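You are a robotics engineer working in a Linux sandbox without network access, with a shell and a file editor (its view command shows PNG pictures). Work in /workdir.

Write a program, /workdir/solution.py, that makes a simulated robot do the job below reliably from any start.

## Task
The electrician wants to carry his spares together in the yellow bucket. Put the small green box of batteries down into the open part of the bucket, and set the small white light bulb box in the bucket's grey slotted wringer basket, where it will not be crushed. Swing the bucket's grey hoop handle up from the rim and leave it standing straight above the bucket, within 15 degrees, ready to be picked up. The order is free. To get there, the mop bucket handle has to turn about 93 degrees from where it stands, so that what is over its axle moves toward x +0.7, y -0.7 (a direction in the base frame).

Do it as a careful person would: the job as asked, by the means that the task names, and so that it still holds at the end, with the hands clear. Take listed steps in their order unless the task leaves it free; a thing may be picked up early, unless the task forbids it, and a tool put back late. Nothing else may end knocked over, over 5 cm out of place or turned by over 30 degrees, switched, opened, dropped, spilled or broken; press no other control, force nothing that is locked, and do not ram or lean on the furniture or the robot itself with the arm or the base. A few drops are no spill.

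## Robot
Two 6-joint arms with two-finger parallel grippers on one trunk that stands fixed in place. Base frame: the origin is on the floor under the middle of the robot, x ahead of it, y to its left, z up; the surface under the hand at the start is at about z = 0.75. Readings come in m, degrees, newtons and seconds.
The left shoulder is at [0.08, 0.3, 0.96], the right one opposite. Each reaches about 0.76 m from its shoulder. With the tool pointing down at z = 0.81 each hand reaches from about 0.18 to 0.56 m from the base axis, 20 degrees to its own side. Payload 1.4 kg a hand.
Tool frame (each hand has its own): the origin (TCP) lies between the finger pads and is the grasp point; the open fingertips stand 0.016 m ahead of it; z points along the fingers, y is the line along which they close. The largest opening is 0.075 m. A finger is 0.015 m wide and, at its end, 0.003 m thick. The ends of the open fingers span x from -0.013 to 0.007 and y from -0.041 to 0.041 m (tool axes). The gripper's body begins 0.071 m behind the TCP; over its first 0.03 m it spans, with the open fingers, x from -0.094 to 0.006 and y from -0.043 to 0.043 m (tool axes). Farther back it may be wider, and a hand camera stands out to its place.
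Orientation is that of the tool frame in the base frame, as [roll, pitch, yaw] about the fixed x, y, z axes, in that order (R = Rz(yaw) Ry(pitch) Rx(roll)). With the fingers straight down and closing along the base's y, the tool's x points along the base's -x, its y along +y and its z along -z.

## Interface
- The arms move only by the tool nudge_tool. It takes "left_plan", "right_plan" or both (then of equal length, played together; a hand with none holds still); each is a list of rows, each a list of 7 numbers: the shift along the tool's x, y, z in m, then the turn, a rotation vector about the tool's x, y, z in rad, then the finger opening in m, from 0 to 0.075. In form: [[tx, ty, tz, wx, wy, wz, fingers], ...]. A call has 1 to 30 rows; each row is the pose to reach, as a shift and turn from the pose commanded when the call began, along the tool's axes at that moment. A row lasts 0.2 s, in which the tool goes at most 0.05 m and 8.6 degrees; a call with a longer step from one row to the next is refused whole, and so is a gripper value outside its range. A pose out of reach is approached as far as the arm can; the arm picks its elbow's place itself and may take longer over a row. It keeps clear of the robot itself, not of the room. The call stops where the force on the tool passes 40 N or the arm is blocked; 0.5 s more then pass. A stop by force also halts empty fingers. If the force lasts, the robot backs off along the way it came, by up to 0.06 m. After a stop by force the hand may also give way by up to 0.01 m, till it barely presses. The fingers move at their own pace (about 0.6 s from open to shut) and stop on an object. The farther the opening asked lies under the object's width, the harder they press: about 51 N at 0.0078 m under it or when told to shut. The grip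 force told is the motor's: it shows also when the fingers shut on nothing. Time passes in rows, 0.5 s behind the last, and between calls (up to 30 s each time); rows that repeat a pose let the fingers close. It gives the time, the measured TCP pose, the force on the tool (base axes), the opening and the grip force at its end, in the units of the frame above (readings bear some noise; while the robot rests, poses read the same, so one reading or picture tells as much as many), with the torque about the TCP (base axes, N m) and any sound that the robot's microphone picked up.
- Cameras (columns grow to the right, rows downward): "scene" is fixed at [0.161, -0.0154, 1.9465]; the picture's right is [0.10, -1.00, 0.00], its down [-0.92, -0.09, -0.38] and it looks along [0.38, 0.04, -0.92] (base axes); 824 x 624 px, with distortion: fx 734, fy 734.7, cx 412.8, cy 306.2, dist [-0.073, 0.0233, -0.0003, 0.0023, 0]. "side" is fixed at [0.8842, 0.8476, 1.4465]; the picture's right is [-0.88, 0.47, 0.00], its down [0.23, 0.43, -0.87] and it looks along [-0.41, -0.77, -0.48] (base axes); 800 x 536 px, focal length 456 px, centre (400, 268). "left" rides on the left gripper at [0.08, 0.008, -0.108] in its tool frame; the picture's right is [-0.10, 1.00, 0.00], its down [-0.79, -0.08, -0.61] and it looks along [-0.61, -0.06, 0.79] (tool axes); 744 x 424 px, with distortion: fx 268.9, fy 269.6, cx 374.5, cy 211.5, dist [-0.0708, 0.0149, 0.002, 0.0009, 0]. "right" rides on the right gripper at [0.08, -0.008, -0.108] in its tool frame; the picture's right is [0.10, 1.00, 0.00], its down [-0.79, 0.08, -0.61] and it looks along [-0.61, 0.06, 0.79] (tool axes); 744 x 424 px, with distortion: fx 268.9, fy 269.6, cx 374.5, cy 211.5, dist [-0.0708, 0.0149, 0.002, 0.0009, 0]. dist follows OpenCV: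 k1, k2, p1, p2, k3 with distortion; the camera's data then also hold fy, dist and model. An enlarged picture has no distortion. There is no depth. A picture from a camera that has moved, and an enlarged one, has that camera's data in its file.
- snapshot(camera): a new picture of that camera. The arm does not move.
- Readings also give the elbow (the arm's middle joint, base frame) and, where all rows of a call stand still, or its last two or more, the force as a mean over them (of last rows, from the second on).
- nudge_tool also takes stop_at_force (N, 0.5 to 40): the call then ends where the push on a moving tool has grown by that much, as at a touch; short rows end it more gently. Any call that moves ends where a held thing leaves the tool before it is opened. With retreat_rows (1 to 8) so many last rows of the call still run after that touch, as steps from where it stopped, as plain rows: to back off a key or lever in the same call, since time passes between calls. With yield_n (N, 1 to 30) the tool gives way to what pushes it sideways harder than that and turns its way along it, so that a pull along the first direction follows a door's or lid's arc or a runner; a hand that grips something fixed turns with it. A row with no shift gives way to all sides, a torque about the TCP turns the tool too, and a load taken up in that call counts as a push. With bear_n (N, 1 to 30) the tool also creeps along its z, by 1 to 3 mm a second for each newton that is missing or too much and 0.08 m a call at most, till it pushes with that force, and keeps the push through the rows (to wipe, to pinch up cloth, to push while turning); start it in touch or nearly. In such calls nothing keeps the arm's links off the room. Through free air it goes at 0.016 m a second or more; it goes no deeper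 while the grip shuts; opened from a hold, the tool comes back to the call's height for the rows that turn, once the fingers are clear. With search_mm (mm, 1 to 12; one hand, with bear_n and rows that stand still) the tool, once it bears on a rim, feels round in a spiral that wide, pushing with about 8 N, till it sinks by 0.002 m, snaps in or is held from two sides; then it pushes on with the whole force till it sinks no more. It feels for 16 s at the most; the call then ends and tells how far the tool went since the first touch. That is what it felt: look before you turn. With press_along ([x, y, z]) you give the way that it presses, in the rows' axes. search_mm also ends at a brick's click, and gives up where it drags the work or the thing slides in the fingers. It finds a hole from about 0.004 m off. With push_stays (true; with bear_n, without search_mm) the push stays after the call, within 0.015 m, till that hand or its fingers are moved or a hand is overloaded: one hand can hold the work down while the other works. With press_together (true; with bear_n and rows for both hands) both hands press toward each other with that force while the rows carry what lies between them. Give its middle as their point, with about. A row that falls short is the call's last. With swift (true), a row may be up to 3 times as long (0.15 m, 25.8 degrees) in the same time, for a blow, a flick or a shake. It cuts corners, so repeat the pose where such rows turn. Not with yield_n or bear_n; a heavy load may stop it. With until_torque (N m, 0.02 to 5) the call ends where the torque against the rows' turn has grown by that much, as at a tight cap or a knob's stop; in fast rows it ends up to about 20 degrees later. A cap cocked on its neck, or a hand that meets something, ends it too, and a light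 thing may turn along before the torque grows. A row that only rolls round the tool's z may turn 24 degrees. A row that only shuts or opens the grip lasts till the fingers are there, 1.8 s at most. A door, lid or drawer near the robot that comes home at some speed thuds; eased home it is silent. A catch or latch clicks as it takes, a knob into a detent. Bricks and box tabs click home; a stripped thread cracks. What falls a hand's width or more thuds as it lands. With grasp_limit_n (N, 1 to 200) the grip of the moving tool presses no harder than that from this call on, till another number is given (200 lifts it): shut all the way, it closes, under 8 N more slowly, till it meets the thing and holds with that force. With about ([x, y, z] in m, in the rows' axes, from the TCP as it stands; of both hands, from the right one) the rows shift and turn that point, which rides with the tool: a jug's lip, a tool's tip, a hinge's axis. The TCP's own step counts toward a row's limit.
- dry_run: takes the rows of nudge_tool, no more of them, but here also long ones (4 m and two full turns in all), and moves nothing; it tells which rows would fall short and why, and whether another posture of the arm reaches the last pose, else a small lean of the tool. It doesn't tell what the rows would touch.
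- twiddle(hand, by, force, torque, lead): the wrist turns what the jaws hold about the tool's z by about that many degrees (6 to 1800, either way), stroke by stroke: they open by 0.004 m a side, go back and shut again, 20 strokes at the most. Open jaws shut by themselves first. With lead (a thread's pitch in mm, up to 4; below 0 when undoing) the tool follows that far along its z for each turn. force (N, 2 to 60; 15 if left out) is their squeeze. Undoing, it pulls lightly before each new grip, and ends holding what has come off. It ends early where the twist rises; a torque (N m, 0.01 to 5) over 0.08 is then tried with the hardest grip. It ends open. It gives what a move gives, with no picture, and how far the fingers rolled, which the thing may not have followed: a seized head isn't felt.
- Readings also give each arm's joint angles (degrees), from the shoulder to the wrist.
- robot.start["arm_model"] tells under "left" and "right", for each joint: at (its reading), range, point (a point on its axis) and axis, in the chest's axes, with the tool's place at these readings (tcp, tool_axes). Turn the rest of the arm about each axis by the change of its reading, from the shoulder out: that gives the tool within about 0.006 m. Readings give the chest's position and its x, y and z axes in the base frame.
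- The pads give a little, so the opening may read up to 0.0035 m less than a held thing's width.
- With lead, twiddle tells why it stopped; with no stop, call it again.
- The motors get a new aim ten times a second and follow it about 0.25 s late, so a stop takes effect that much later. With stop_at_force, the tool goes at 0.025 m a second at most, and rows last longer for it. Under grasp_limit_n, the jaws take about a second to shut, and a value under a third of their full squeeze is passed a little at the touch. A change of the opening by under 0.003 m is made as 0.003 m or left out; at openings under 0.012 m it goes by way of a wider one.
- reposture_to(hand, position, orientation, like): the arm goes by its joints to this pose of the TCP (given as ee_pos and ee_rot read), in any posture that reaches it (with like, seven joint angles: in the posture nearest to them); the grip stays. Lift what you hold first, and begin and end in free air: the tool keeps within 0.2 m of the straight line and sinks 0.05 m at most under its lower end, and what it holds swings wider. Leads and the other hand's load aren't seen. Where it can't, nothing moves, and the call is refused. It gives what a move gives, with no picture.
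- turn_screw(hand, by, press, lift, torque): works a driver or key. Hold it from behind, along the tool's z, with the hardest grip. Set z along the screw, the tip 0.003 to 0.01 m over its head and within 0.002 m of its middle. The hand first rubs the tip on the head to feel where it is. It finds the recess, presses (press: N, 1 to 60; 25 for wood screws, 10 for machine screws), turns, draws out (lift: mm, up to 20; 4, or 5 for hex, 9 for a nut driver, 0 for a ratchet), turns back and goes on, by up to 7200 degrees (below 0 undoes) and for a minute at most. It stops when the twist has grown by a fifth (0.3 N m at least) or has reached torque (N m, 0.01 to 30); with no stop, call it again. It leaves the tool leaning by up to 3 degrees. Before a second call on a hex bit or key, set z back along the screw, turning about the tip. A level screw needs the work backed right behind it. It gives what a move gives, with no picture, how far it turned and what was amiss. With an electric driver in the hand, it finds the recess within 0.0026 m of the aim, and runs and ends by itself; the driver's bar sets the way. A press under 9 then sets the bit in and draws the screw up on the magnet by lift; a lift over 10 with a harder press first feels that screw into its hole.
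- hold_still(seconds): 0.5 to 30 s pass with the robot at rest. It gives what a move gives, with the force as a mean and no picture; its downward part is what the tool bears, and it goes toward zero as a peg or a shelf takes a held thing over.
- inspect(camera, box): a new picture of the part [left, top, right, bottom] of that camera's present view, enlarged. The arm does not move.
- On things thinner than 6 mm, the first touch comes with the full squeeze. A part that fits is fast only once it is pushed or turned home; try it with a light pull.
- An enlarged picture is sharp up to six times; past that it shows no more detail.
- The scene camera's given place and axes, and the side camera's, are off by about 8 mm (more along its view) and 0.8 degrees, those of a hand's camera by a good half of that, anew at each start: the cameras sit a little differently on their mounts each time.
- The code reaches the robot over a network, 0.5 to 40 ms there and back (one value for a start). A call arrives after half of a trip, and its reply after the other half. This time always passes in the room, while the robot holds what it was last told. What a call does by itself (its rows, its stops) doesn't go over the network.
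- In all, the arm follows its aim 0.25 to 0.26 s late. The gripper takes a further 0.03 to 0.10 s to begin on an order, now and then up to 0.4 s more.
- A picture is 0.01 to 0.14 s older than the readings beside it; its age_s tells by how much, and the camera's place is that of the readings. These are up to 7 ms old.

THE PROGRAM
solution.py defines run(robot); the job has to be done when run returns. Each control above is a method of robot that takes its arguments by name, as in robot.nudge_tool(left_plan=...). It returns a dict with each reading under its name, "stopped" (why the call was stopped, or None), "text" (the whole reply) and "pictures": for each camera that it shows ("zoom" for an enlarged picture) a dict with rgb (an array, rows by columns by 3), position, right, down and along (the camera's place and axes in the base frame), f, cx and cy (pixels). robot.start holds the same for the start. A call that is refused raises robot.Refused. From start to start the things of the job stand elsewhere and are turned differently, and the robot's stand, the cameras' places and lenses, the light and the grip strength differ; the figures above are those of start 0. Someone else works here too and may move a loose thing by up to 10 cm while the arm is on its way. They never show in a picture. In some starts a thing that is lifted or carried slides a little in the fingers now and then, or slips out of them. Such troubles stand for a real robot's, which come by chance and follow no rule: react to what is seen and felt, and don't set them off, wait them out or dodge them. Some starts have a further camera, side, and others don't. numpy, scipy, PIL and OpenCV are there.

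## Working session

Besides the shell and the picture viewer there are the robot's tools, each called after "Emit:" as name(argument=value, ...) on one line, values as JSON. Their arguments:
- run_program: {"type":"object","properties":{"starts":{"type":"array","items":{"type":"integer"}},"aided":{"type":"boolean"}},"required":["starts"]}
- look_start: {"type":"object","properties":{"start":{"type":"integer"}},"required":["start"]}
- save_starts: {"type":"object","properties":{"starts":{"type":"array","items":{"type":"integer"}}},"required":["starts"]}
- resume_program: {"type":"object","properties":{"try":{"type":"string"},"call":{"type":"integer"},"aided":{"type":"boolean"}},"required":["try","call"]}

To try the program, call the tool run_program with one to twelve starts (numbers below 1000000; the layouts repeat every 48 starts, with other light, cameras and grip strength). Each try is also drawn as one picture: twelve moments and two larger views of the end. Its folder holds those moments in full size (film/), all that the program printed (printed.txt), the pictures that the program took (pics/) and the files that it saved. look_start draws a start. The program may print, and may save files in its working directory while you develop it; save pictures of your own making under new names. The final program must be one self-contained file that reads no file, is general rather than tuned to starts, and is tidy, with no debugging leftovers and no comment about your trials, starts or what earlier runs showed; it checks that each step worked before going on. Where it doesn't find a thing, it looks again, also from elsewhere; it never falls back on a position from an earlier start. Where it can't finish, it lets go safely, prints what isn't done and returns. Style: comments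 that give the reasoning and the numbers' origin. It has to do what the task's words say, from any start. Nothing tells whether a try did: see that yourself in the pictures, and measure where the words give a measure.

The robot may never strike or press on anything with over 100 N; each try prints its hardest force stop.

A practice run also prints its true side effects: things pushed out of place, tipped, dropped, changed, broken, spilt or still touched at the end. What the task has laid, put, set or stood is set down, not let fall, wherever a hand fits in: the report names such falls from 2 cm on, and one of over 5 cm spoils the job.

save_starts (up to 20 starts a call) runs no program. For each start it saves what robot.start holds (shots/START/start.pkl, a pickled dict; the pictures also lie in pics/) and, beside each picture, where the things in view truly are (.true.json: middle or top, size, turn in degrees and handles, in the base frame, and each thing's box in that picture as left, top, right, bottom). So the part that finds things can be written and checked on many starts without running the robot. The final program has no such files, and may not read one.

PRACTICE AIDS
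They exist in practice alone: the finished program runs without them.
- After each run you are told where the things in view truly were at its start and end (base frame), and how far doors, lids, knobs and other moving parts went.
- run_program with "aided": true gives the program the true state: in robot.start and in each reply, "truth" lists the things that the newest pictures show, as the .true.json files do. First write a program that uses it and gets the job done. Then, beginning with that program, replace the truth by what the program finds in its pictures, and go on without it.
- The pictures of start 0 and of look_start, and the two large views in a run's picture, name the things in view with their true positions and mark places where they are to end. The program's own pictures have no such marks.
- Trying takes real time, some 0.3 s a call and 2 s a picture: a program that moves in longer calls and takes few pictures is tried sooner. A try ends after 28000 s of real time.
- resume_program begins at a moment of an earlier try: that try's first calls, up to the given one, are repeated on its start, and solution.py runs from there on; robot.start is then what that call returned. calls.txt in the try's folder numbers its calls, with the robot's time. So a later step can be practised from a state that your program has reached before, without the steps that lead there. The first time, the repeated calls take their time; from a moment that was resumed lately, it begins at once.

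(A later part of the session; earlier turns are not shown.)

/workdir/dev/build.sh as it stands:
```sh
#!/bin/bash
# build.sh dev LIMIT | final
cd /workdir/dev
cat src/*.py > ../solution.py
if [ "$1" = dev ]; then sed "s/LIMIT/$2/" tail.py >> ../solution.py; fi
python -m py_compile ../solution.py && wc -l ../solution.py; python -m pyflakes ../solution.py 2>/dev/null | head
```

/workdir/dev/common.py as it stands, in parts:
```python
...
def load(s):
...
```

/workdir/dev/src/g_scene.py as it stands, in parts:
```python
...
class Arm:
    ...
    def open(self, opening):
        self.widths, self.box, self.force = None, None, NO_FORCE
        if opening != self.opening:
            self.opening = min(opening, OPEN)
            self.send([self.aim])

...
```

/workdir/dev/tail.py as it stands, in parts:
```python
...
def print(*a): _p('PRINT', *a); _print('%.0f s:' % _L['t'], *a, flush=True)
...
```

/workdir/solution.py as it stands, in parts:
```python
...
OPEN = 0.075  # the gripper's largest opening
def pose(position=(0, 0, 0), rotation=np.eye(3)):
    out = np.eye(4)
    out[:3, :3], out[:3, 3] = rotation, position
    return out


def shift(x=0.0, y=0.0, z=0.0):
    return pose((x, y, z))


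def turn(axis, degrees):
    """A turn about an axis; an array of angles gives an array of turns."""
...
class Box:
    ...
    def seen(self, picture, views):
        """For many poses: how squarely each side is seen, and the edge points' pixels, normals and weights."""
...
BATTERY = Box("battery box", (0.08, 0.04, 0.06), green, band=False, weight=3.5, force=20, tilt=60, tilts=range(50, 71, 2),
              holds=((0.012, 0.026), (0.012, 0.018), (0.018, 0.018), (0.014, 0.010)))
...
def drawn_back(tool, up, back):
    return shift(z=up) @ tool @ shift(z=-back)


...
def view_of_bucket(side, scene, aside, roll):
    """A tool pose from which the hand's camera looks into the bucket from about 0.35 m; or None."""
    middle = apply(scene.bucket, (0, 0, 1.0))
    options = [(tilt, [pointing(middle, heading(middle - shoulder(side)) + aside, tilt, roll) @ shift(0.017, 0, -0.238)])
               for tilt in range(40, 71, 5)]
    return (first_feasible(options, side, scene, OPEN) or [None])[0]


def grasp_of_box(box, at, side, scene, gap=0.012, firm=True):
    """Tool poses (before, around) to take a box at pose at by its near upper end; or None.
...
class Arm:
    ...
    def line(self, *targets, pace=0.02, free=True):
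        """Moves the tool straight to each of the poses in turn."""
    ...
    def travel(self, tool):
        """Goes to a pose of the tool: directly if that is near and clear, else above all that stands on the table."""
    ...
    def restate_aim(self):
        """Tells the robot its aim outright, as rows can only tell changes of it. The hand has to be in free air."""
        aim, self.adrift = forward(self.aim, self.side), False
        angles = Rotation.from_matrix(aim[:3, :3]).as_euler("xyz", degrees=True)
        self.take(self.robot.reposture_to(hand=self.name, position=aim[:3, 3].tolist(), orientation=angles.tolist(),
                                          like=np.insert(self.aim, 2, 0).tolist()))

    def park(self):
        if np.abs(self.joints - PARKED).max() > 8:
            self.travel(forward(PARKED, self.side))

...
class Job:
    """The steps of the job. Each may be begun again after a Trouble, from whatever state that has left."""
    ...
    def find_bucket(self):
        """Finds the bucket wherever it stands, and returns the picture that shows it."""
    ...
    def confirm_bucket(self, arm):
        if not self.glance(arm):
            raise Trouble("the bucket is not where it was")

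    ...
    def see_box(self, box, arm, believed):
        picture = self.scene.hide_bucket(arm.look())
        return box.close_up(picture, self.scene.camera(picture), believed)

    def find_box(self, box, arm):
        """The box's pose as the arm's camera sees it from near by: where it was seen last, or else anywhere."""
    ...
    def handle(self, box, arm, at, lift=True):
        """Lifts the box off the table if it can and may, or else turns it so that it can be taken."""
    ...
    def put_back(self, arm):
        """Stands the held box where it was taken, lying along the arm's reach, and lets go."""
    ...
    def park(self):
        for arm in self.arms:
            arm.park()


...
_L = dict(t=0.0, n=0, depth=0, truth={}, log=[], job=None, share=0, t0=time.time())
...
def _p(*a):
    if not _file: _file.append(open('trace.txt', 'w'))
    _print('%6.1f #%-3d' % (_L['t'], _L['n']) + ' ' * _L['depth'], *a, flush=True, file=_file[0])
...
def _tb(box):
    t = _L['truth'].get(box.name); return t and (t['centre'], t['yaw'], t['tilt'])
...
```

View /workdir/runs/019_start103/film.png

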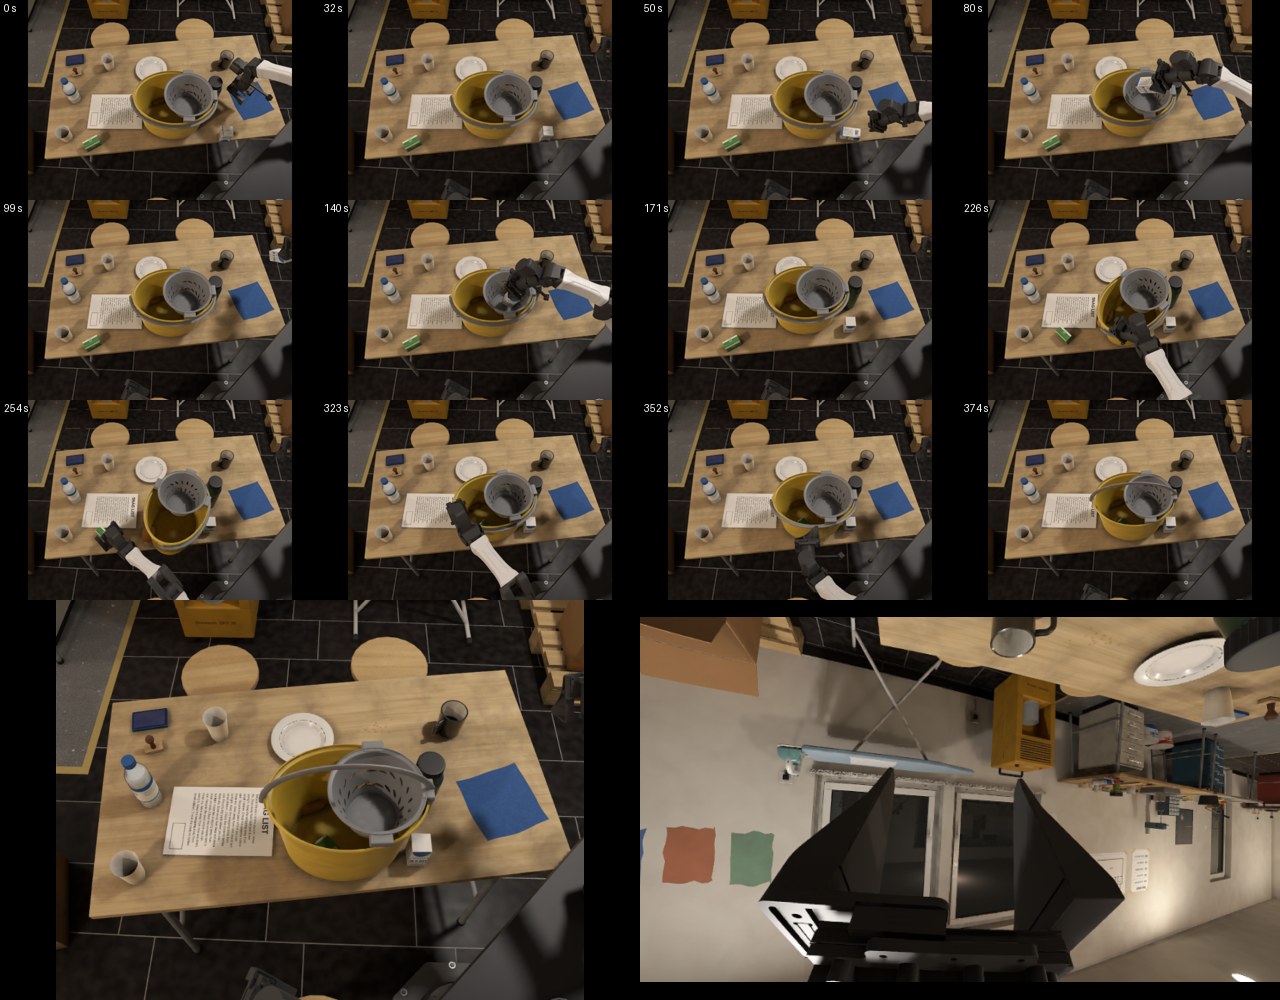

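```bash
cd /workdir/dev; cat > gf.py <<'EOF'
import pickle,glob,sys
for f in sorted(glob.glob('../runs/01[89]_start*/log.pkl')):
    L=pickle.load(open(f,'rb')); out=[]
    for i,e in enumerate(L):
        if e['name']=='nudge_tool' and e['args'].get('grasp_limit_n') in (20,10,200):
            h='left' if 'left_plan' in e['args'] else 'right'
            nx=[x for x in L[i+1:i+4] if x['name']=='nudge_tool'][:2]
            out.append('%d:%.0f(%s)%s'%(e['args']['grasp_limit_n'],e['reply'][h+'_grasp_force'],','.join('%.0f'%x['reply'][h+'_grasp_force'] for x in nx),'LOST' if any('left the tool' in x['reply']['text'] for x in nx) else ''))
    print(f[8:20],' '.join(out))
EOF
python gf.py; grep -l . ../runs/*/calls.txt | wc -l; ls ../runs | head -40 | tr '\n' ' '; sed -n '/^  4[0-9]\.[0-9]/,/^  93/p' ../runs/019_start103/trace.txt | grep -v "measure_bucket\|follow r err.*deg sag.*XX" | cut -c1-175 | awk 'NR>2' | head -50
```

```text
018_start51/ 10:8(8,7) 200:50(51,51) 20:19(19,19) 200:51(51,51)
018_start55/ 10:9(9,7) 200:56(57,57) 20:17(16,16) 200:57(57,57)
018_start58/ 10:9(9,7) 200:56(56,56) 20:16(17,17) 200:56(56,56)
018_start59/ 10:8(8,6)
018_start66/ 10:13(13,13) 200:56(56,56) 20:16(16,16) 200:56(56,56)
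018_start70/ 10:9(8,8) 200:57(57,56) 200:58(58,58) 20:16(17,18) 200:58(58,58)
018_start74/ 10:7(7,7) 200:58(59,0) 200:58(58,0) 200:59(58,0) 200:58(59,59) 20:17(17,17) 200:59(59,59)
018_start76/ 10:9(0,0)LOST 10:9(10,7) 200:57(57,57) 20:17(17,16) 200:57(57,57)
018_start81/ 10:12(12,11) 200:59(59,59) 20:17(16,17) 200:59(59,59)
018_start82/ 10:8(8,8) 200:56(55,55) 20:16(16,16) 200:55(55,55)
018_start86/ 10:18(0,0)LOST 10:11(10,8) 200:56(56,56) 200:56(56,56) 20:16(17,16) 200:56(56,56)
018_start89/ 10:9(9,6) 200:53(52,0) 200:53(53,0) 200:53(53,52) 20:16(16,16) 200:53(54,53)
019_start103 10:9(0,0)LOST 10:11(10,10) 200:57(56,57) 20:17(17,17) 200:57(57,57)
019_start106 10:9(9,9) 200:56(56,56) 20:16(17,16) 200:56(56,55)
019_start107 10:6(6,6)
019_start116 10:8(9,8) 200:57(56,57) 20:16(16,0)LOST 20:17(0,0)LOST 20:17(0,44)LOST 20:16(0,23)LOST 20:17(16,17) 200:57(57,57)
019_start124 10:9(8,7) 200:57(56,57) 20:16(17,0)LOST 200:57(57,57)
019_start132 10:7(8,7) 200:52(52,52) 20:18(0,32)LOST 20:18(18,17) 200:52(52,52)
44
004_start0 005_start0 006_start41 007_start41 008_start44 009_start41 010_start0 011_start18 011_start22 012_start0 012_start18 012_start22 012_start41 013_start22 014_start22 015_start0 015_start10 015_start16 015_start18 015_start22 015_start31 015_start36 015_start41 016_start10 017_start10 017_start11 017_start20 017_start36 017_start4 017_start7 018_start51 018_start55 018_start58 018_start59 018_start66 018_start70 018_start74 018_start76 018_start81 018_start82   44.2 #23       follow r err [-0.2 -1.2 -0.1] 0.2deg sag [3. 3. 0.] q [ 30.   6. 139.  -1.  83. -10.] F [-2.9, -1.8, 0.8] w 0.0749 f [0.  0.  0.1]
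  46.7 #24       grip (10, np.float64(0.042), np.float64(0.055)) True w 0.0497
  49.9 #25          !! stopped in row 9 (right hand): the held thing left the tool; the commanded pose is now the measured one
  49.9 #25   PRINT Trouble with setting the bulb box in the basket: the right hand lost its hold.
  49.9 #25   find_bucket 
  54.2 #26    follow r err [-0.5 -1.2 -1.4] 0.4deg sag [ 1. -2. -3.] q [-25. -10.  90.  50.  90.   0.] F [1.1, -0.2, 3.3] w 0.0000 f [0.  0.  0.1]
  54.9 #28   HOOP seen 93.0 true 93.0
  54.9 #28   stow_bulb 
  54.9 #28    pick 
  58.4 #29     open 0.075
  62.3 #30     follow r err [-1.1  2.4  0.7] 0.8deg sag [-0. -1. -1.] q [ 33. -25. 141.  28.  90.   0.] F [0.9, 1.1, 2.0] w 0.0749 f [ 0.  0. -0.]
  62.3 #31     close_up [ 0.4126 -0.0686  0.775 ] yaw -50.6 up [ 0.  1. -0.] like 0.61 believed [ 0.352  -0.1148  0.8003] like 0.26 true ([0.409, -0.069, 0.775], -141.0, 90)
  62.3 #31     handle bulb box
  65.5 #32      follow r err [-0.7 -1.1 -1.5] 0.4deg sag [4. 2. 1.] q [ 31.   5. 136.   4.  87.  -4.] F [-4.2, -0.8, 0.8] w 0.0749 f [0.  0.  0.1]
  65.5 #33      close_up [ 0.4125 -0.0676  0.7771] yaw 128.5 up [-0.01  1.    0.01] like 0.46 believed [ 0.4126 -0.0686  0.775 ] like 0.28 true ([0.409, -0.069, 0.775], -141.0
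  68.2 #34      follow r err [-1.3 -1.3 -1.8] 0.4deg sag [3. 3. 6.] q [ 32.   4. 136.   5.  88.  -3.] F [0.3, -1.9, -3.5] w 0.0749 f [0.  0.  0.2]
  68.2 #34      lift R 0.422 askew -85 tool [ 0.3875 -0.0875  0.7841] az 36 tilt 36
  70.8 #35       follow r err [ 0.1 -0.2 -0.1] 0.4deg sag [ 2.  3. -1.] q [ 33.  24. 131. -11.  89.  -2.] F [-2.9, -1.8, 2.8] w 0.0749 f [0.  0.  0.2]
  73.3 #36       grip (10, np.float64(0.042), np.float64(0.055)) True w 0.0504
  75.6 #37       follow r err [-0.6 -1.9 -2.4] 0.5deg sag [4. 3. 9.] q [ 32.  14. 128.   2.  89.  -2.] F [-0.7, -0.4, -2.9] w 0.0504 f [0.  0.  0.6]
  75.6 #37     handle load [-0.0175  0.      0.0234] yaw 90.0 up [-0.   -0.81  0.59]
  75.6 #37    lower 
  80.0 #38     follow r err [ 2.2 -1.8 -0.7] 0.5deg sag [3. 1. 0.] q [27. 38. 32. 57. 90.  0.] F [-7.2, -3.6, -5.6] w 0.0489 f [0.  0.  0.6]
  80.0 #39     in_hand step [-0. -0.  0.  0.  0.  0.] like 0.19 true ([0.572, -0.033, 1.111], -154.0, 122)
  80.0 #39     descent clearance 0.0075 end [-0.0638 -0.0003  0.9489] yaw 75.0 up [ 0.    0.99 -0.12]
  84.3 #40     follow r err [-0.1 -1.7 -7.3] 1.0deg sag [ 1.  1. -1.] q [26. 44. 34. 61. 89. -2.] F [-10.4, -4.7, -6.1] w 0.0489 f [0.  0.  1.1]
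  86.3 #41     follow r err [0.3 0.5 3.4] 0.4deg sag [-0.  1.  6.] q [27. 44. 32. 62. 89. -1.] F [4.7, 2.7, 1.8] w 0.0489 f [0.  0.  0.9]
  86.3 #42     in_hand step [-0. -0.  0.  0.  0.  0.] like 0.15 true ([0.571, -0.045, 1.03], -152.0, 134)
  90.4 #43     follow r err [-0.  -0.2 -6.4] 0.7deg sag [ 2. -0.  3.] q [26. 52. 29. 66. 88. -3.] F [-3.5, -1.6, -2.2] w 0.0489 f [0.  0.  1.3]
  92.3 #44     follow r err [-0.7  0.5 12.6] 1.3deg sag [1. 0. 1.] q [26. 51. 26. 67. 88. -4.] F [-1.4, -1.3, -1.5] w 0.0489 f [0.  0.  0.8]
  92.3 #44   PRINT Trouble with setting the bulb box in the basket: the hand is held up 0.072 m over the floor.
  92.3 #44   find_bucket 
  94.4 #45    follow r err [1.5 0.9 4.8] 0.9deg sag [-2.  1. 10.] q [27. 40. 31. 58. 89. -1.] F [7.0, 3.2, 4.5] w 0.0489 f [0.  0.  0.8]
  98.7 #46    follow r err [-0.5 -0.9 -0.1] 0.6deg sag [-2. -0.  2.] q [-25. -10.  90.  50.  90.   0.] F [1.0, -1.0, 1.2] w 0.0489 f [0.  0.  0.8]
  98.7 #47   HOOP seen 93.0 true 93.0
  98.7 #47   stow_bulb 
  98.7 #47    lower 
 104.6 #48     follow r err [-0.2  2.5 -1.2] 0.5deg sag [ 1.  1. -1.] q [26. 39. 32. 55. 90. -0.] F [-4.9, -3.5, -4.4] w 0.0489 f [0.  0.  0.9]
 104.6 #49     in_hand step [-0. -0.  0.  0.  0.  0.] like 0.19 true ([0.586, -0.049, 1.096], -153.0, 132)
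 104.6 #49     descent clearance 0.0059 end [-0.0639 -0.0005  0.95  ] yaw 69.1 up [ 0.    1.   -0.08]
 108.6 #50     follow r err [-1.   1.1 -6.7] 0.8deg sag [ 1.  1. -1.] q [26. 44. 35. 58. 90.  1.] F [3.2, 1.5, 2.2] w 0.0489 f [0.  0.  1.3]
 110.7 #51     follow r err [ 2.3 -0.6  2.3] 0.5deg sag [ 2. -1. -3.] q [26. 45. 31. 60. 91.  1.] F [3.7, 1.7, 1.8] w 0.0489 f [0.  0.  1.2]
 110.7 #52     in_hand step [-0. -0.  0.  0.  0.  0.] like 0.19 true ([0.575, -0.049, 1.018], -155.0, 144)
 113.4 #53     follow r err [1.1 0.2 4.6] 0.8deg sag [ 1. -0. -6.] q [26. 49. 34. 61. 89. -1.] F [7.4, 3.4, 4.1] w 0.0489 f [0.  0.  0.8]
 113.4 #54     in_hand step [-0. -0.  0.  0.  0.  0.] like 0.10 true ([0.568, -0.05, 0.966], -153.0, 151)
 117.3 #55     follow r err [13.   7.6 36.3] 6.9deg sag [-12.  -9. -41.] q [26. 51. 32. 58. 89. -2.] F [-2.0, -0.7, 7.2] w 0.0489 f [0.  0.  0.3]
 122.6 #56     follow r err [20. 11. 34.] 8.4deg sag [-22. -13. -44.] q [26. 51. 33. 56. 88. -2.] F [-3.6, -1.3, 3.2] w 0.0489 f [ 0.   0.  -0.3]
 122.6 #56   PRINT Trouble with setting the bulb box in the basket: the hand is held up 0.053 m over the floor.
 122.6 #56   find_bucket 
 125.3 #57    follow r err [ 0.2 -1.3  2.1] 0.4deg sag [-2.  2.  8.] q [26. 41. 31. 57. 91.  1.] F [-5.5, -2.4, -5.4] w 0.0489 f [ 0.   0.  -0.3]
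```

```bash
cd /workdir; head -5 runs/012_start0/calls.txt | cut -c1-200; grep -h "grasp_limit" runs/0{0,1}*/calls.txt | grep -o "grasp_limit_n[^,}]*" | sort | uniq -c; ls runs/019_start116; cat dev/exp3.py; python - <<'EOF'
import json,glob
f=sorted(glob.glob('/workdir/shots/0/pics/*scene.true.json'))[0]
d=json.load(open(f))
for x in (d if isinstance(d,list) else d.get('things',d)): 
    if 'box' in x['name']: print(x)
EOF
```

```text
1 4.1 s nudge_tool
2 7.4 s nudge_tool
3 7.4 s snapshot
4 11.9 s nudge_tool
5 11.9 s snapshot
calls.txt
film
film.png
log.pkl
pics
printed.txt
solution.py
trace.txt
def _cal(self):
    self.find_bucket(); arm = self.left
    for aside, roll in ((20, 0), (0, 0), (-22, -60)):
        view = view_of_bucket(arm.side, self.scene, aside, roll)
        if view is not None: arm.travel(view); self.confirm_bucket(arm)
    arm.park()
_letgo = Arm.let_go
def _lg(s, *a):
    s.robot.snapshot(camera='left'); _p('EXP before let go', _tb(BATTERY)); _letgo(s, *a)
Arm.let_go = _lg
def _run(robot):
    job = Job(robot); _cal(job)
    def step():
        job.line_up_battery(); job.pick(BATTERY, job.left); job.left.travel(shift(z=0.05) @ job.left.tool); job.left.look(); job.put_back(job.left)
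    job.attempt('exp', step, 2)
    A = job.left; A.park()
    r = robot.snapshot(camera='scene'); _p('END', _tb(BATTERY))
    A.aim = A.aim + [1, -1, 1, 2, -2, 2]
    A.travel(forward(PARKED + [10, 5, -10, 0, 0, 0], 1)); _p('EXP adrift', A.read - A.aim)
    T = forward(A.aim, 1)
    r = robot.reposture_to(hand='left', position=[float(v) for v in T[:3, 3]], orientation=[float(v) for v in Rotation.from_matrix(T[:3, :3]).as_euler('xyz', degrees=True)], like=[float(v) for v in np.insert(A.aim, 2, 0)])
    A.take(r); _p('EXP repostured', A.read - A.aim, r['text'][:400].replace('\n', ' | '))
    A.park(); _p('EXP after', A.read - A.aim)
    A.travel(forward(PARKED + [20, 15, -10, 0, 0, 0], 1)); _p('EXP after', A.read - A.aim)
{'name': 'battery box', 'centre': [0.756, 0.342, 0.78], 'size': [0.08, 0.04, 0.06], 'yaw': 65.0, 'tilt': 0, 'foot_top_z': [0.75, 0.81], 'box': [206, 210, 263, 262]}
{'name': 'bulb box', 'centre': [0.314, -0.151, 0.8], 'size': [0.05, 0.05, 0.1], 'yaw': 45.0, 'tilt': 0, 'foot_top_z': [0.75, 0.85], 'box': [476, 491, 531, 547]}
```

```bash
cd /workdir/dev; cp -r src src_v019; cat > exp4.py <<'EOF'
def _cal(self):
    self.find_bucket(); arm = self.left
    for aside, roll in ((20, 0), (0, 0), (-22, -60)):
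        view = view_of_bucket(arm.side, self.scene, aside, roll)
        if view is not None: arm.travel(view); self.confirm_bucket(arm)
def _rel(A, tag):
    A.robot.snapshot(camera='left'); t = _tb(BATTERY); b = A.tool @ A.load
    _p('EXP', tag, 'force', BATTERY.force, 'N', _L['last']['left_grasp_force'], 'w', A.width, 'true', t, 'd', t and ((np.array(t[0]) - b[:3, 3]) * 1e3).round(), 'believed tilt %.0f' % np.degrees(np.arccos(abs(b[2, 2]))))
def _run(robot):
    job = Job(robot); _cal(job); A = job.left
    c = _L['truth'].get('battery box') or [x for x in robot.start['truth'] if x['name'] == 'battery box'][0]
    job.seen[BATTERY] = pose(c['centre']) @ turn('z', c['yaw'])
    hard = 200 if c['centre'][1] > 0.385 and c['centre'][1] < 0.412 else 35
    _p('EXP hard', hard)
    for force in (20, 20, hard, hard, 20, hard):
        try:
            BATTERY.force = 20
            for _ in range(5):
                at = job.seen[BATTERY] = job.see_box(BATTERY, A, job.seen[BATTERY]) if force and _L.get('near') else job.find_box(BATTERY, A)
                _L['near'] = False
                if at is None: job.seen.pop(BATTERY); continue
                BATTERY.force = force if grasp_of_box(BATTERY, at, 1, job.scene) else 20
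                job.handle(BATTERY, A, at)
                if A.box: break
            _rel(A, 'lifted'); T = A.tool
            A.line(shift(-0.06, -0.06, 0.05) @ T, pace=0.035); _rel(A, 'carried')
            A.line(T, pace=0.035); _rel(A, 'back')
            job.put_back(A); _L['near'] = True
        except Trouble as e:
            _p('EXP LOST force', force, e); A.open(OPEN); A.line(drawn_back(A.tool, 0.03, 0.05)); A.restate_aim()
    A.park()
EOF
./build.sh dev 2500; cat exp4.py >> ../solution.py; python -m py_compile ../solution.py
```

```text
1859 ../solution.py
```

Emit:
run_program(starts=[116,124,132,86,51,81], aided=true)

```text
start 116: the program crashed; ended at 81 s after 37 calls; force stops 0; side effects: battery box is still touched; picture: runs/020_start116/film.png
truly, at the start (base frame, m): battery box middle [0.767, 0.409, 0.78], turned -72.0 degrees; mop bucket middle [0.613, 0.012, 0.895], turned -135.0 degrees; bulb box middle [0.349, -0.116, 0.8], turned 45.0 degrees; mop bucket top [0.567, -0.034, 0.907], turned -135.0 degrees; mop bucket handle middle [0.547, 0.077, 0.991], turned to 93.0 degrees (shut 93.0, open -93.0); checked napkin middle [0.384, -0.4, 0.75], its own corners [[0.437, -0.533, 0.751], [0.517, -0.352, 0.751], [0.335, -0.272, 0.751], [0.256, -0.453, 0.751]], 100% lying open; tea flask middle [0.544, -0.209, 0.862], turned 53.0 degrees; flask cap middle [0.544, -0.209, 0.966], turned 53.0 degrees; mug middle [0.656, -0.46, 0.796], turned 83.0 degrees
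truly, at the end (base frame, m): battery box middle [0.766, 0.367, 0.831], turned 5.0 degrees; mop bucket middle [0.613, 0.012, 0.895], turned -135.0 degrees; bulb box middle [0.349, -0.116, 0.8], turned 45.0 degrees; mop bucket top [0.567, -0.034, 0.907], turned -135.0 degrees; mop bucket handle middle [0.547, 0.077, 0.991], turned to 93.0 degrees (shut 93.0, open -93.0); snag list pad middle [0.857, 0.207, 0.753], turned 137.0 degrees; plastic cup middle [0.91, 0.492, 0.798], turned 53.0 degrees; flask cap middle [0.544, -0.209, 0.966], turned 53.0 degrees; water bottle middle [1.075, 0.33, 0.855], turned 53.0 degrees; seeded roll middle [0.755, 0.003, 0.775]; checked napkin middle [0.384, -0.4, 0.75], its own corners [[0.437, -0.533, 0.751], [0.517, -0.352, 0.751], [0.335, -0.272, 0.751], [0.256, -0.453, 0.751]], 100% lying open; tea flask middle [0.544, -0.209, 0.862], turned 53.0 degrees; mug middle [0.656, -0.46, 0.796], turned 83.0 degrees
truly, parts that move: mop bucket handle turns from 93 (shut) to -93 (open) degrees: 93 at the start, 93 to 93 on the way, 93 at the end
81 s: real time 247 s, cpu 14 s
Traceback (most recent call last):
  File "solution.py", line 1857, in run
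    try: _run(_Proxy(robot))
         ~~~~^^^^^^^^^^^^^^^
  File "solution.py", line 1884, in _run
    _rel(A, 'lifted'); T = A.tool
    ~~~~^^^^^^^^^^^^^
  File "solution.py", line 1867, in _rel
    _p('EXP', tag, 'force', BATTERY.force, 'N', _L['last']['left_grasp_force'], 'w', A.width, 'true', t, 'd', t and ((np.array(t[0]) - b[:3, 3]) * 1e3).round(), 'believed tilt %.0f' % np.degrees(np.arccos(abs(b[2, 2]))))
                                                ~~~~~~~~~~^^^^^^^^^^^^^^^^^^^^
KeyError: 'left_grasp_force'

start 124: the program crashed; ended at 82 s after 37 calls; force stops 0; side effects: battery box is still touched; picture: runs/020_start124/film.png
truly, at the start (base frame, m): battery box middle [0.776, 0.404, 0.78], turned -98.0 degrees; mop bucket middle [0.577, -0.024, 0.895], turned -135.0 degrees; bulb box middle [0.314, -0.151, 0.8], turned 45.0 degrees; mop bucket top [0.531, -0.07, 0.907], turned -135.0 degrees; mop bucket handle middle [0.512, 0.042, 0.991], turned to 93.0 degrees (shut 93.0, open -93.0); checked napkin middle [0.349, -0.435, 0.75], its own corners [[0.402, -0.568, 0.751], [0.481, -0.388, 0.751], [0.3, -0.307, 0.751], [0.221, -0.488, 0.751]], 100% lying open; tea flask middle [0.509, -0.244, 0.862], turned 53.0 degrees; flask cap middle [0.509, -0.244, 0.966], turned 53.0 degrees; mug middle [0.62, -0.496, 0.796], turned 83.0 degrees
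truly, at the end (base frame, m): battery box middle [0.757, 0.414, 0.83], turned -164.0 degrees; mop bucket middle [0.577, -0.024, 0.895], turned -135.0 degrees; bulb box middle [0.314, -0.151, 0.8], turned 45.0 degrees; mop bucket top [0.531, -0.07, 0.907], turned -135.0 degrees; mop bucket handle middle [0.512, 0.042, 0.991], turned to 93.0 degrees (shut 93.0, open -93.0); plastic cup middle [0.874, 0.457, 0.798], turned 53.0 degrees; snag list pad middle [0.822, 0.171, 0.753], turned 137.0 degrees; flask cap middle [0.509, -0.244, 0.966], turned 53.0 degrees; water bottle middle [1.04, 0.295, 0.855], turned 53.0 degrees; tea flask middle [0.509, -0.244, 0.862], turned 53.0 degrees; checked napkin middle [0.349, -0.435, 0.75], its own corners [[0.402, -0.568, 0.751], [0.481, -0.388, 0.751], [0.3, -0.307, 0.751], [0.221, -0.488, 0.751]], 100% lying open; mug middle [0.62, -0.496, 0.796], turned 83.0 degrees; seeded roll middle [0.719, -0.033, 0.775]
truly, parts that move: mop bucket handle turns from 93 (shut) to -93 (open) degrees: 93 at the start, 93 to 93 on the way, 93 at the end
82 s: real time 232 s, cpu 16 s
Traceback (most recent call last):
  File "solution.py", line 1857, in run
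    try: _run(_Proxy(robot))
         ~~~~^^^^^^^^^^^^^^^
  File "solution.py", line 1884, in _run
    _rel(A, 'lifted'); T = A.tool
    ~~~~^^^^^^^^^^^^^
  File "solution.py", line 1867, in _rel
    _p('EXP', tag, 'force', BATTERY.force, 'N', _L['last']['left_grasp_force'], 'w', A.width, 'true', t, 'd', t and ((np.array(t[0]) - b[:3, 3]) * 1e3).round(), 'believed tilt %.0f' % np.degrees(np.arccos(abs(b[2, 2]))))
                                                ~~~~~~~~~~^^^^^^^^^^^^^^^^^^^^
KeyError: 'left_grasp_force'

start 132: the program crashed; ended at 59 s after 28 calls; force stops 0; side effects: battery box is still touched; picture: runs/020_start132/film.png
truly, at the start (base frame, m): battery box middle [0.79, 0.388, 0.78], turned -106.0 degrees; mop bucket middle [0.577, -0.024, 0.895], turned -135.0 degrees; bulb box middle [0.314, -0.151, 0.8], turned 45.0 degrees; mop bucket top [0.531, -0.07, 0.907], turned -135.0 degrees; mop bucket handle middle [0.512, 0.042, 0.991], turned to 93.0 degrees (shut 93.0, open -93.0); checked napkin middle [0.349, -0.435, 0.75], its own corners [[0.402, -0.568, 0.751], [0.481, -0.388, 0.751], [0.3, -0.307, 0.751], [0.221, -0.488, 0.751]], 100% lying open; tea flask middle [0.509, -0.244, 0.862], turned 53.0 degrees; flask cap middle [0.509, -0.244, 0.966], turned 53.0 degrees; mug middle [0.62, -0.496, 0.796], turned 83.0 degrees
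truly, at the end (base frame, m): battery box middle [0.776, 0.368, 0.83], turned -157.0 degrees; mop bucket middle [0.577, -0.024, 0.895], turned -135.0 degrees; bulb box middle [0.314, -0.151, 0.8], turned 45.0 degrees; mop bucket top [0.531, -0.07, 0.907], turned -135.0 degrees; mop bucket handle middle [0.512, 0.042, 0.991], turned to 93.0 degrees (shut 93.0, open -93.0); plastic cup middle [0.874, 0.457, 0.798], turned 53.0 degrees; snag list pad middle [0.822, 0.171, 0.753], turned 137.0 degrees; water bottle middle [1.04, 0.295, 0.855], turned 53.0 degrees; flask cap middle [0.509, -0.244, 0.966], turned 53.0 degrees; tea flask middle [0.509, -0.244, 0.862], turned 53.0 degrees; checked napkin middle [0.349, -0.435, 0.75], its own corners [[0.402, -0.568, 0.751], [0.481, -0.388, 0.751], [0.3, -0.307, 0.751], [0.221, -0.488, 0.751]], 100% lying open; seeded roll middle [0.719, -0.033, 0.775]; mug middle [0.62, -0.496, 0.796], turned 83.0 degrees
truly, parts that move: mop bucket handle turns from 93 (shut) to -93 (open) degrees: 93 at the start, 93 to 93 on the way, 93 at the end
59 s: real time 174 s, cpu 10 s
Traceback (most recent call last):
  File "solution.py", line 1857, in run
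    try: _run(_Proxy(robot))
         ~~~~^^^^^^^^^^^^^^^
  File "solution.py", line 1884, in _run
    _rel(A, 'lifted'); T = A.tool
    ~~~~^^^^^^^^^^^^^
  File "solution.py", line 1867, in _rel
    _p('EXP', tag, 'force', BATTERY.force, 'N', _L['last']['left_grasp_force'], 'w', A.width, 'true', t, 'd', t and ((np.array(t[0]) - b[:3, 3]) * 1e3).round(), 'believed tilt %.0f' % np.degrees(np.arccos(abs(b[2, 2]))))
                                                ~~~~~~~~~~^^^^^^^^^^^^^^^^^^^^
KeyError: 'left_grasp_force'

start 86: the program crashed; ended at 46 s after 22 calls; force stops 0; side effects: battery box is still touched; picture: runs/020_start86/film.png
truly, at the start (base frame, m): battery box middle [0.795, 0.36, 0.78], turned -44.0 degrees; mop bucket middle [0.577, -0.024, 0.895], turned -135.0 degrees; bulb box middle [0.314, -0.151, 0.8], turned 45.0 degrees; mop bucket top [0.531, -0.07, 0.907], turned -135.0 degrees; mop bucket handle middle [0.512, 0.042, 0.991], turned to 93.0 degrees (shut 93.0, open -93.0); checked napkin middle [0.349, -0.435, 0.75], its own corners [[0.402, -0.568, 0.751], [0.481, -0.388, 0.751], [0.3, -0.307, 0.751], [0.221, -0.488, 0.751]], 100% lying open; tea flask middle [0.509, -0.244, 0.862], turned 53.0 degrees; flask cap middle [0.509, -0.244, 0.966], turned 53.0 degrees; mug middle [0.62, -0.496, 0.796], turned 83.0 degrees
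truly, at the end (base frame, m): battery box middle [0.714, 0.335, 0.838], turned -43.0 degrees; mop bucket middle [0.577, -0.024, 0.895], turned -135.0 degrees; bulb box middle [0.314, -0.151, 0.8], turned 45.0 degrees; mop bucket top [0.531, -0.07, 0.907], turned -135.0 degrees; mop bucket handle middle [0.512, 0.042, 0.991], turned to 93.0 degrees (shut 93.0, open -93.0); plastic cup middle [0.874, 0.457, 0.798], turned 53.0 degrees; snag list pad middle [0.822, 0.171, 0.753], turned 137.0 degrees; flask cap middle [0.509, -0.244, 0.966], turned 53.0 degrees; water bottle middle [1.04, 0.295, 0.855], turned 53.0 degrees; tea flask middle [0.509, -0.244, 0.862], turned 53.0 degrees; checked napkin middle [0.349, -0.435, 0.75], its own corners [[0.402, -0.568, 0.751], [0.481, -0.388, 0.751], [0.3, -0.307, 0.751], [0.221, -0.488, 0.751]], 100% lying open; seeded roll middle [0.719, -0.033, 0.775]; mug middle [0.62, -0.496, 0.796], turned 83.0 degrees
truly, parts that move: mop bucket handle turns from 93 (shut) to -93 (open) degrees: 93 at the start, 93 to 93 on the way, 93 at the end
46 s: real time 134 s, cpu 11 s
Traceback (most recent call last):
  File "solution.py", line 1857, in run
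    try: _run(_Proxy(robot))
         ~~~~^^^^^^^^^^^^^^^
  File "solution.py", line 1884, in _run
    _rel(A, 'lifted'); T = A.tool
    ~~~~^^^^^^^^^^^^^
  File "solution.py", line 1867, in _rel
    _p('EXP', tag, 'force', BATTERY.force, 'N', _L['last']['left_grasp_force'], 'w', A.width, 'true', t, 'd', t and ((np.array(t[0]) - b[:3, 3]) * 1e3).round(), 'believed tilt %.0f' % np.degrees(np.arccos(abs(b[2, 2]))))
                                                ~~~~~~~~~~^^^^^^^^^^^^^^^^^^^^
KeyError: 'left_grasp_force'

start 51: the program crashed; ended at 62 s after 29 calls; force stops 0; side effects: battery box is still touched; picture: runs/020_start51/film.png
truly, at the start (base frame, m): battery box middle [0.695, 0.279, 0.78], turned -81.0 degrees; mop bucket middle [0.613, 0.012, 0.895], turned -135.0 degrees; bulb box middle [0.349, -0.116, 0.8], turned 45.0 degrees; mop bucket top [0.567, -0.034, 0.907], turned -135.0 degrees; mop bucket handle middle [0.547, 0.077, 0.991], turned to 93.0 degrees (shut 93.0, open -93.0); checked napkin middle [0.384, -0.4, 0.75], its own corners [[0.437, -0.533, 0.751], [0.517, -0.352, 0.751], [0.335, -0.272, 0.751], [0.256, -0.453, 0.751]], 100% lying open; tea flask middle [0.544, -0.209, 0.862], turned 53.0 degrees; flask cap middle [0.544, -0.209, 0.966], turned 53.0 degrees; mug middle [0.656, -0.46, 0.796], turned 83.0 degrees
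truly, at the end (base frame, m): battery box middle [0.69, 0.287, 0.831], turned -2.0 degrees; mop bucket middle [0.613, 0.012, 0.895], turned -135.0 degrees; bulb box middle [0.349, -0.116, 0.8], turned 45.0 degrees; mop bucket top [0.567, -0.034, 0.907], turned -135.0 degrees; mop bucket handle middle [0.547, 0.077, 0.991], turned to 93.0 degrees (shut 93.0, open -93.0); snag list pad middle [0.857, 0.207, 0.753], turned 137.0 degrees; seeded roll middle [0.755, 0.003, 0.775]; plastic cup middle [0.91, 0.492, 0.798], turned 53.0 degrees; flask cap middle [0.544, -0.209, 0.966], turned 53.0 degrees; checked napkin middle [0.384, -0.4, 0.75], its own corners [[0.437, -0.533, 0.751], [0.517, -0.352, 0.751], [0.335, -0.272, 0.751], [0.256, -0.453, 0.751]], 100% lying open; tea flask middle [0.544, -0.209, 0.862], turned 53.0 degrees; water bottle middle [1.075, 0.33, 0.855], turned 53.0 degrees; mug middle [0.656, -0.46, 0.796], turned 83.0 degrees
truly, parts that move: mop bucket handle turns from 93 (shut) to -93 (open) degrees: 93 at the start, 93 to 93 on the way, 93 at the end
62 s: real time 174 s, cpu 11 s
Traceback (most recent call last):
  File "solution.py", line 1857, in run
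    try: _run(_Proxy(robot))
         ~~~~^^^^^^^^^^^^^^^
  File "solution.py", line 1884, in _run
    _rel(A, 'lifted'); T = A.tool
    ~~~~^^^^^^^^^^^^^
  File "solution.py", line 1867, in _rel
    _p('EXP', tag, 'force', BATTERY.force, 'N', _L['last']['left_grasp_force'], 'w', A.width, 'true', t, 'd', t and ((np.array(t[0]) - b[:3, 3]) * 1e3).round(), 'believed tilt %.0f' % np.degrees(np.arccos(abs(b[2, 2]))))
                                                ~~~~~~~~~~^^^^^^^^^^^^^^^^^^^^
KeyError: 'left_grasp_force'

start 81: the program crashed; ended at 58 s after 28 calls; force stops 0; side effects: battery box is still touched; picture: runs/020_start81/film.png
truly, at the start (base frame, m): battery box middle [0.789, 0.317, 0.78], turned -45.0 degrees; mop bucket middle [0.648, -0.024, 0.895], turned -135.0 degrees; bulb box middle [0.384, -0.151, 0.8], turned 45.0 degrees; mop bucket top [0.602, -0.07, 0.907], turned -135.0 degrees; mop bucket handle middle [0.582, 0.042, 0.991], turned to 93.0 degrees (shut 93.0, open -93.0); checked napkin middle [0.42, -0.435, 0.75], its own corners [[0.473, -0.568, 0.751], [0.552, -0.388, 0.751], [0.371, -0.307, 0.751], [0.291, -0.488, 0.751]], 100% lying open; tea flask middle [0.58, -0.244, 0.862], turned 53.0 degrees; flask cap middle [0.58, -0.244, 0.966], turned 53.0 degrees; mug middle [0.691, -0.496, 0.796], turned 83.0 degrees
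truly, at the end (base frame, m): battery box middle [0.774, 0.317, 0.83], turned 2.0 degrees; mop bucket middle [0.648, -0.024, 0.895], turned -135.0 degrees; bulb box middle [0.384, -0.151, 0.8], turned 45.0 degrees; mop bucket top [0.602, -0.07, 0.907], turned -135.0 degrees; mop bucket handle middle [0.582, 0.042, 0.991], turned to 93.0 degrees (shut 93.0, open -93.0); snag list pad middle [0.892, 0.171, 0.753], turned 137.0 degrees; plastic cup middle [0.945, 0.457, 0.798], turned 53.0 degrees; flask cap middle [0.58, -0.244, 0.966], turned 53.0 degrees; seeded roll middle [0.79, -0.033, 0.775]; water bottle middle [1.111, 0.295, 0.855], turned 53.0 degrees; checked napkin middle [0.42, -0.435, 0.75], its own corners [[0.473, -0.568, 0.751], [0.552, -0.388, 0.751], [0.371, -0.307, 0.751], [0.291, -0.488, 0.751]], 100% lying open; tea flask middle [0.58, -0.244, 0.862], turned 53.0 degrees
truly, parts that move: mop bucket handle turns from 93 (shut) to -93 (open) degrees: 93 at the start, 93 to 93 on the way, 93 at the end
58 s: real time 176 s, cpu 10 s
Traceback (most recent call last):
  File "solution.py", line 1857, in run
    try: _run(_Proxy(robot))
         ~~~~^^^^^^^^^^^^^^^
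  File "solution.py", line 1884, in _run
    _rel(A, 'lifted'); T = A.tool
    ~~~~^^^^^^^^^^^^^
  File "solution.py", line 1867, in _rel
    _p('EXP', tag, 'force', BATTERY.force, 'N', _L['last']['left_grasp_force'], 'w', A.width, 'true', t, 'd', t and ((np.array(t[0]) - b[:3, 3]) * 1e3).round(), 'believed tilt %.0f' % np.degrees(np.arccos(abs(b[2, 2]))))
                                                ~~~~~~~~~~^^^^^^^^^^^^^^^^^^^^
KeyError: 'left_grasp_force'
```

```bash
cd /workdir/dev; sed -i "s/_L\['last'\]\['left_grasp_force'\]/_L['log'][-2]['reply'].get('left_grasp_force')/" exp4.py; sed -i "s/except Trouble as e:/except (Trouble, AttributeError, TypeError) as e:/" exp4.py; ./build.sh dev 2500; cat exp4.py >> ../solution.py; python -m py_compile ../solution.py; grep -h -E "^.{12} *(push|twist) |close_up" ../runs/020_start1{16,24}/trace.txt | sed -E 's/believed.*true/true/' | cut -c1-150
```

```text
1859 ../solution.py
  24.5 #11  close_up [0.7718 0.4126 0.78  ] yaw -73.2 up [ 0.01 -0.01  1.  ] like 0.67 true ([0.767, 0.409, 0.78], -72.0, 0)
  27.8 #13   close_up [0.7705 0.4106 0.7785] yaw -72.1 up [-0.01  0.01  1.  ] like 0.70 true ([0.767, 0.409, 0.78], -72.0, 0)
  30.4 #14   push R 0.719 askew -81 tool [0.721  0.4265 0.7875] az -12 tilt 60
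  46.8 #20  close_up [0.7862 0.3696 0.7816] yaw 136.5 up [ 0.   -0.01  1.  ] like 0.75 true ([0.783, 0.368, 0.78], -44.0, 0)
  50.7 #22   close_up [0.7865 0.368  0.7797] yaw 135.6 up [-0.01 -0.02  1.  ] like 0.71 true ([0.783, 0.368, 0.78], -44.0, 0)
  52.8 #23   twist R 0.730 askew -50 tool [0.7666 0.3818 0.7917] az -14 tilt 62
  67.6 #30  close_up [0.776  0.3705 0.7804] yaw 6.5 up [0.01 0.01 1.  ] like 0.74 true ([0.773, 0.368, 0.78], 5.0, 0)
  71.2 #32   close_up [0.7764 0.3679 0.7824] yaw 8.4 up [0.01 0.01 1.  ] like 0.80 true ([0.773, 0.368, 0.78], 5.0, 0)
  24.5 #11  close_up [0.79   0.3996 0.7798] yaw -97.9 up [-0.01 -0.01  1.  ] like 0.65 true ([0.776, 0.404, 0.78], -98.0, 0)
  28.8 #13   close_up [0.7861 0.3957 0.7818] yaw -98.8 up [-0.01 -0.    1.  ] like 0.76 true ([0.776, 0.404, 0.78], -98.0, 0)
  31.6 #14   push R 0.732 askew 74 tool [0.7397 0.3721 0.7909] az 21 tilt 60
  47.0 #20  close_up [0.7913 0.4299 0.7821] yaw 58.0 up [ 0.01 -0.    1.  ] like 0.73 true ([0.781, 0.438, 0.78], -121.0, 0)
  51.2 #22   close_up [0.7894 0.4289 0.7828] yaw 58.7 up [0.01 0.   1.  ] like 0.73 true ([0.781, 0.438, 0.78], -121.0, 0)
  53.5 #23   twist R 0.741 askew 49 tool [0.7688 0.4033 0.8088] az 35 tilt 68
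  68.4 #30  close_up [0.7749 0.412  0.7801] yaw 17.7 up [ 0.01 -0.    1.  ] like 0.73 true ([0.764, 0.417, 0.78], -162.0, 0)
  71.9 #32   close_up [0.776  0.4089 0.7824] yaw 17.3 up [0.01 0.   1.  ] like 0.78 true ([0.764, 0.417, 0.78], -162.0, 0)
```

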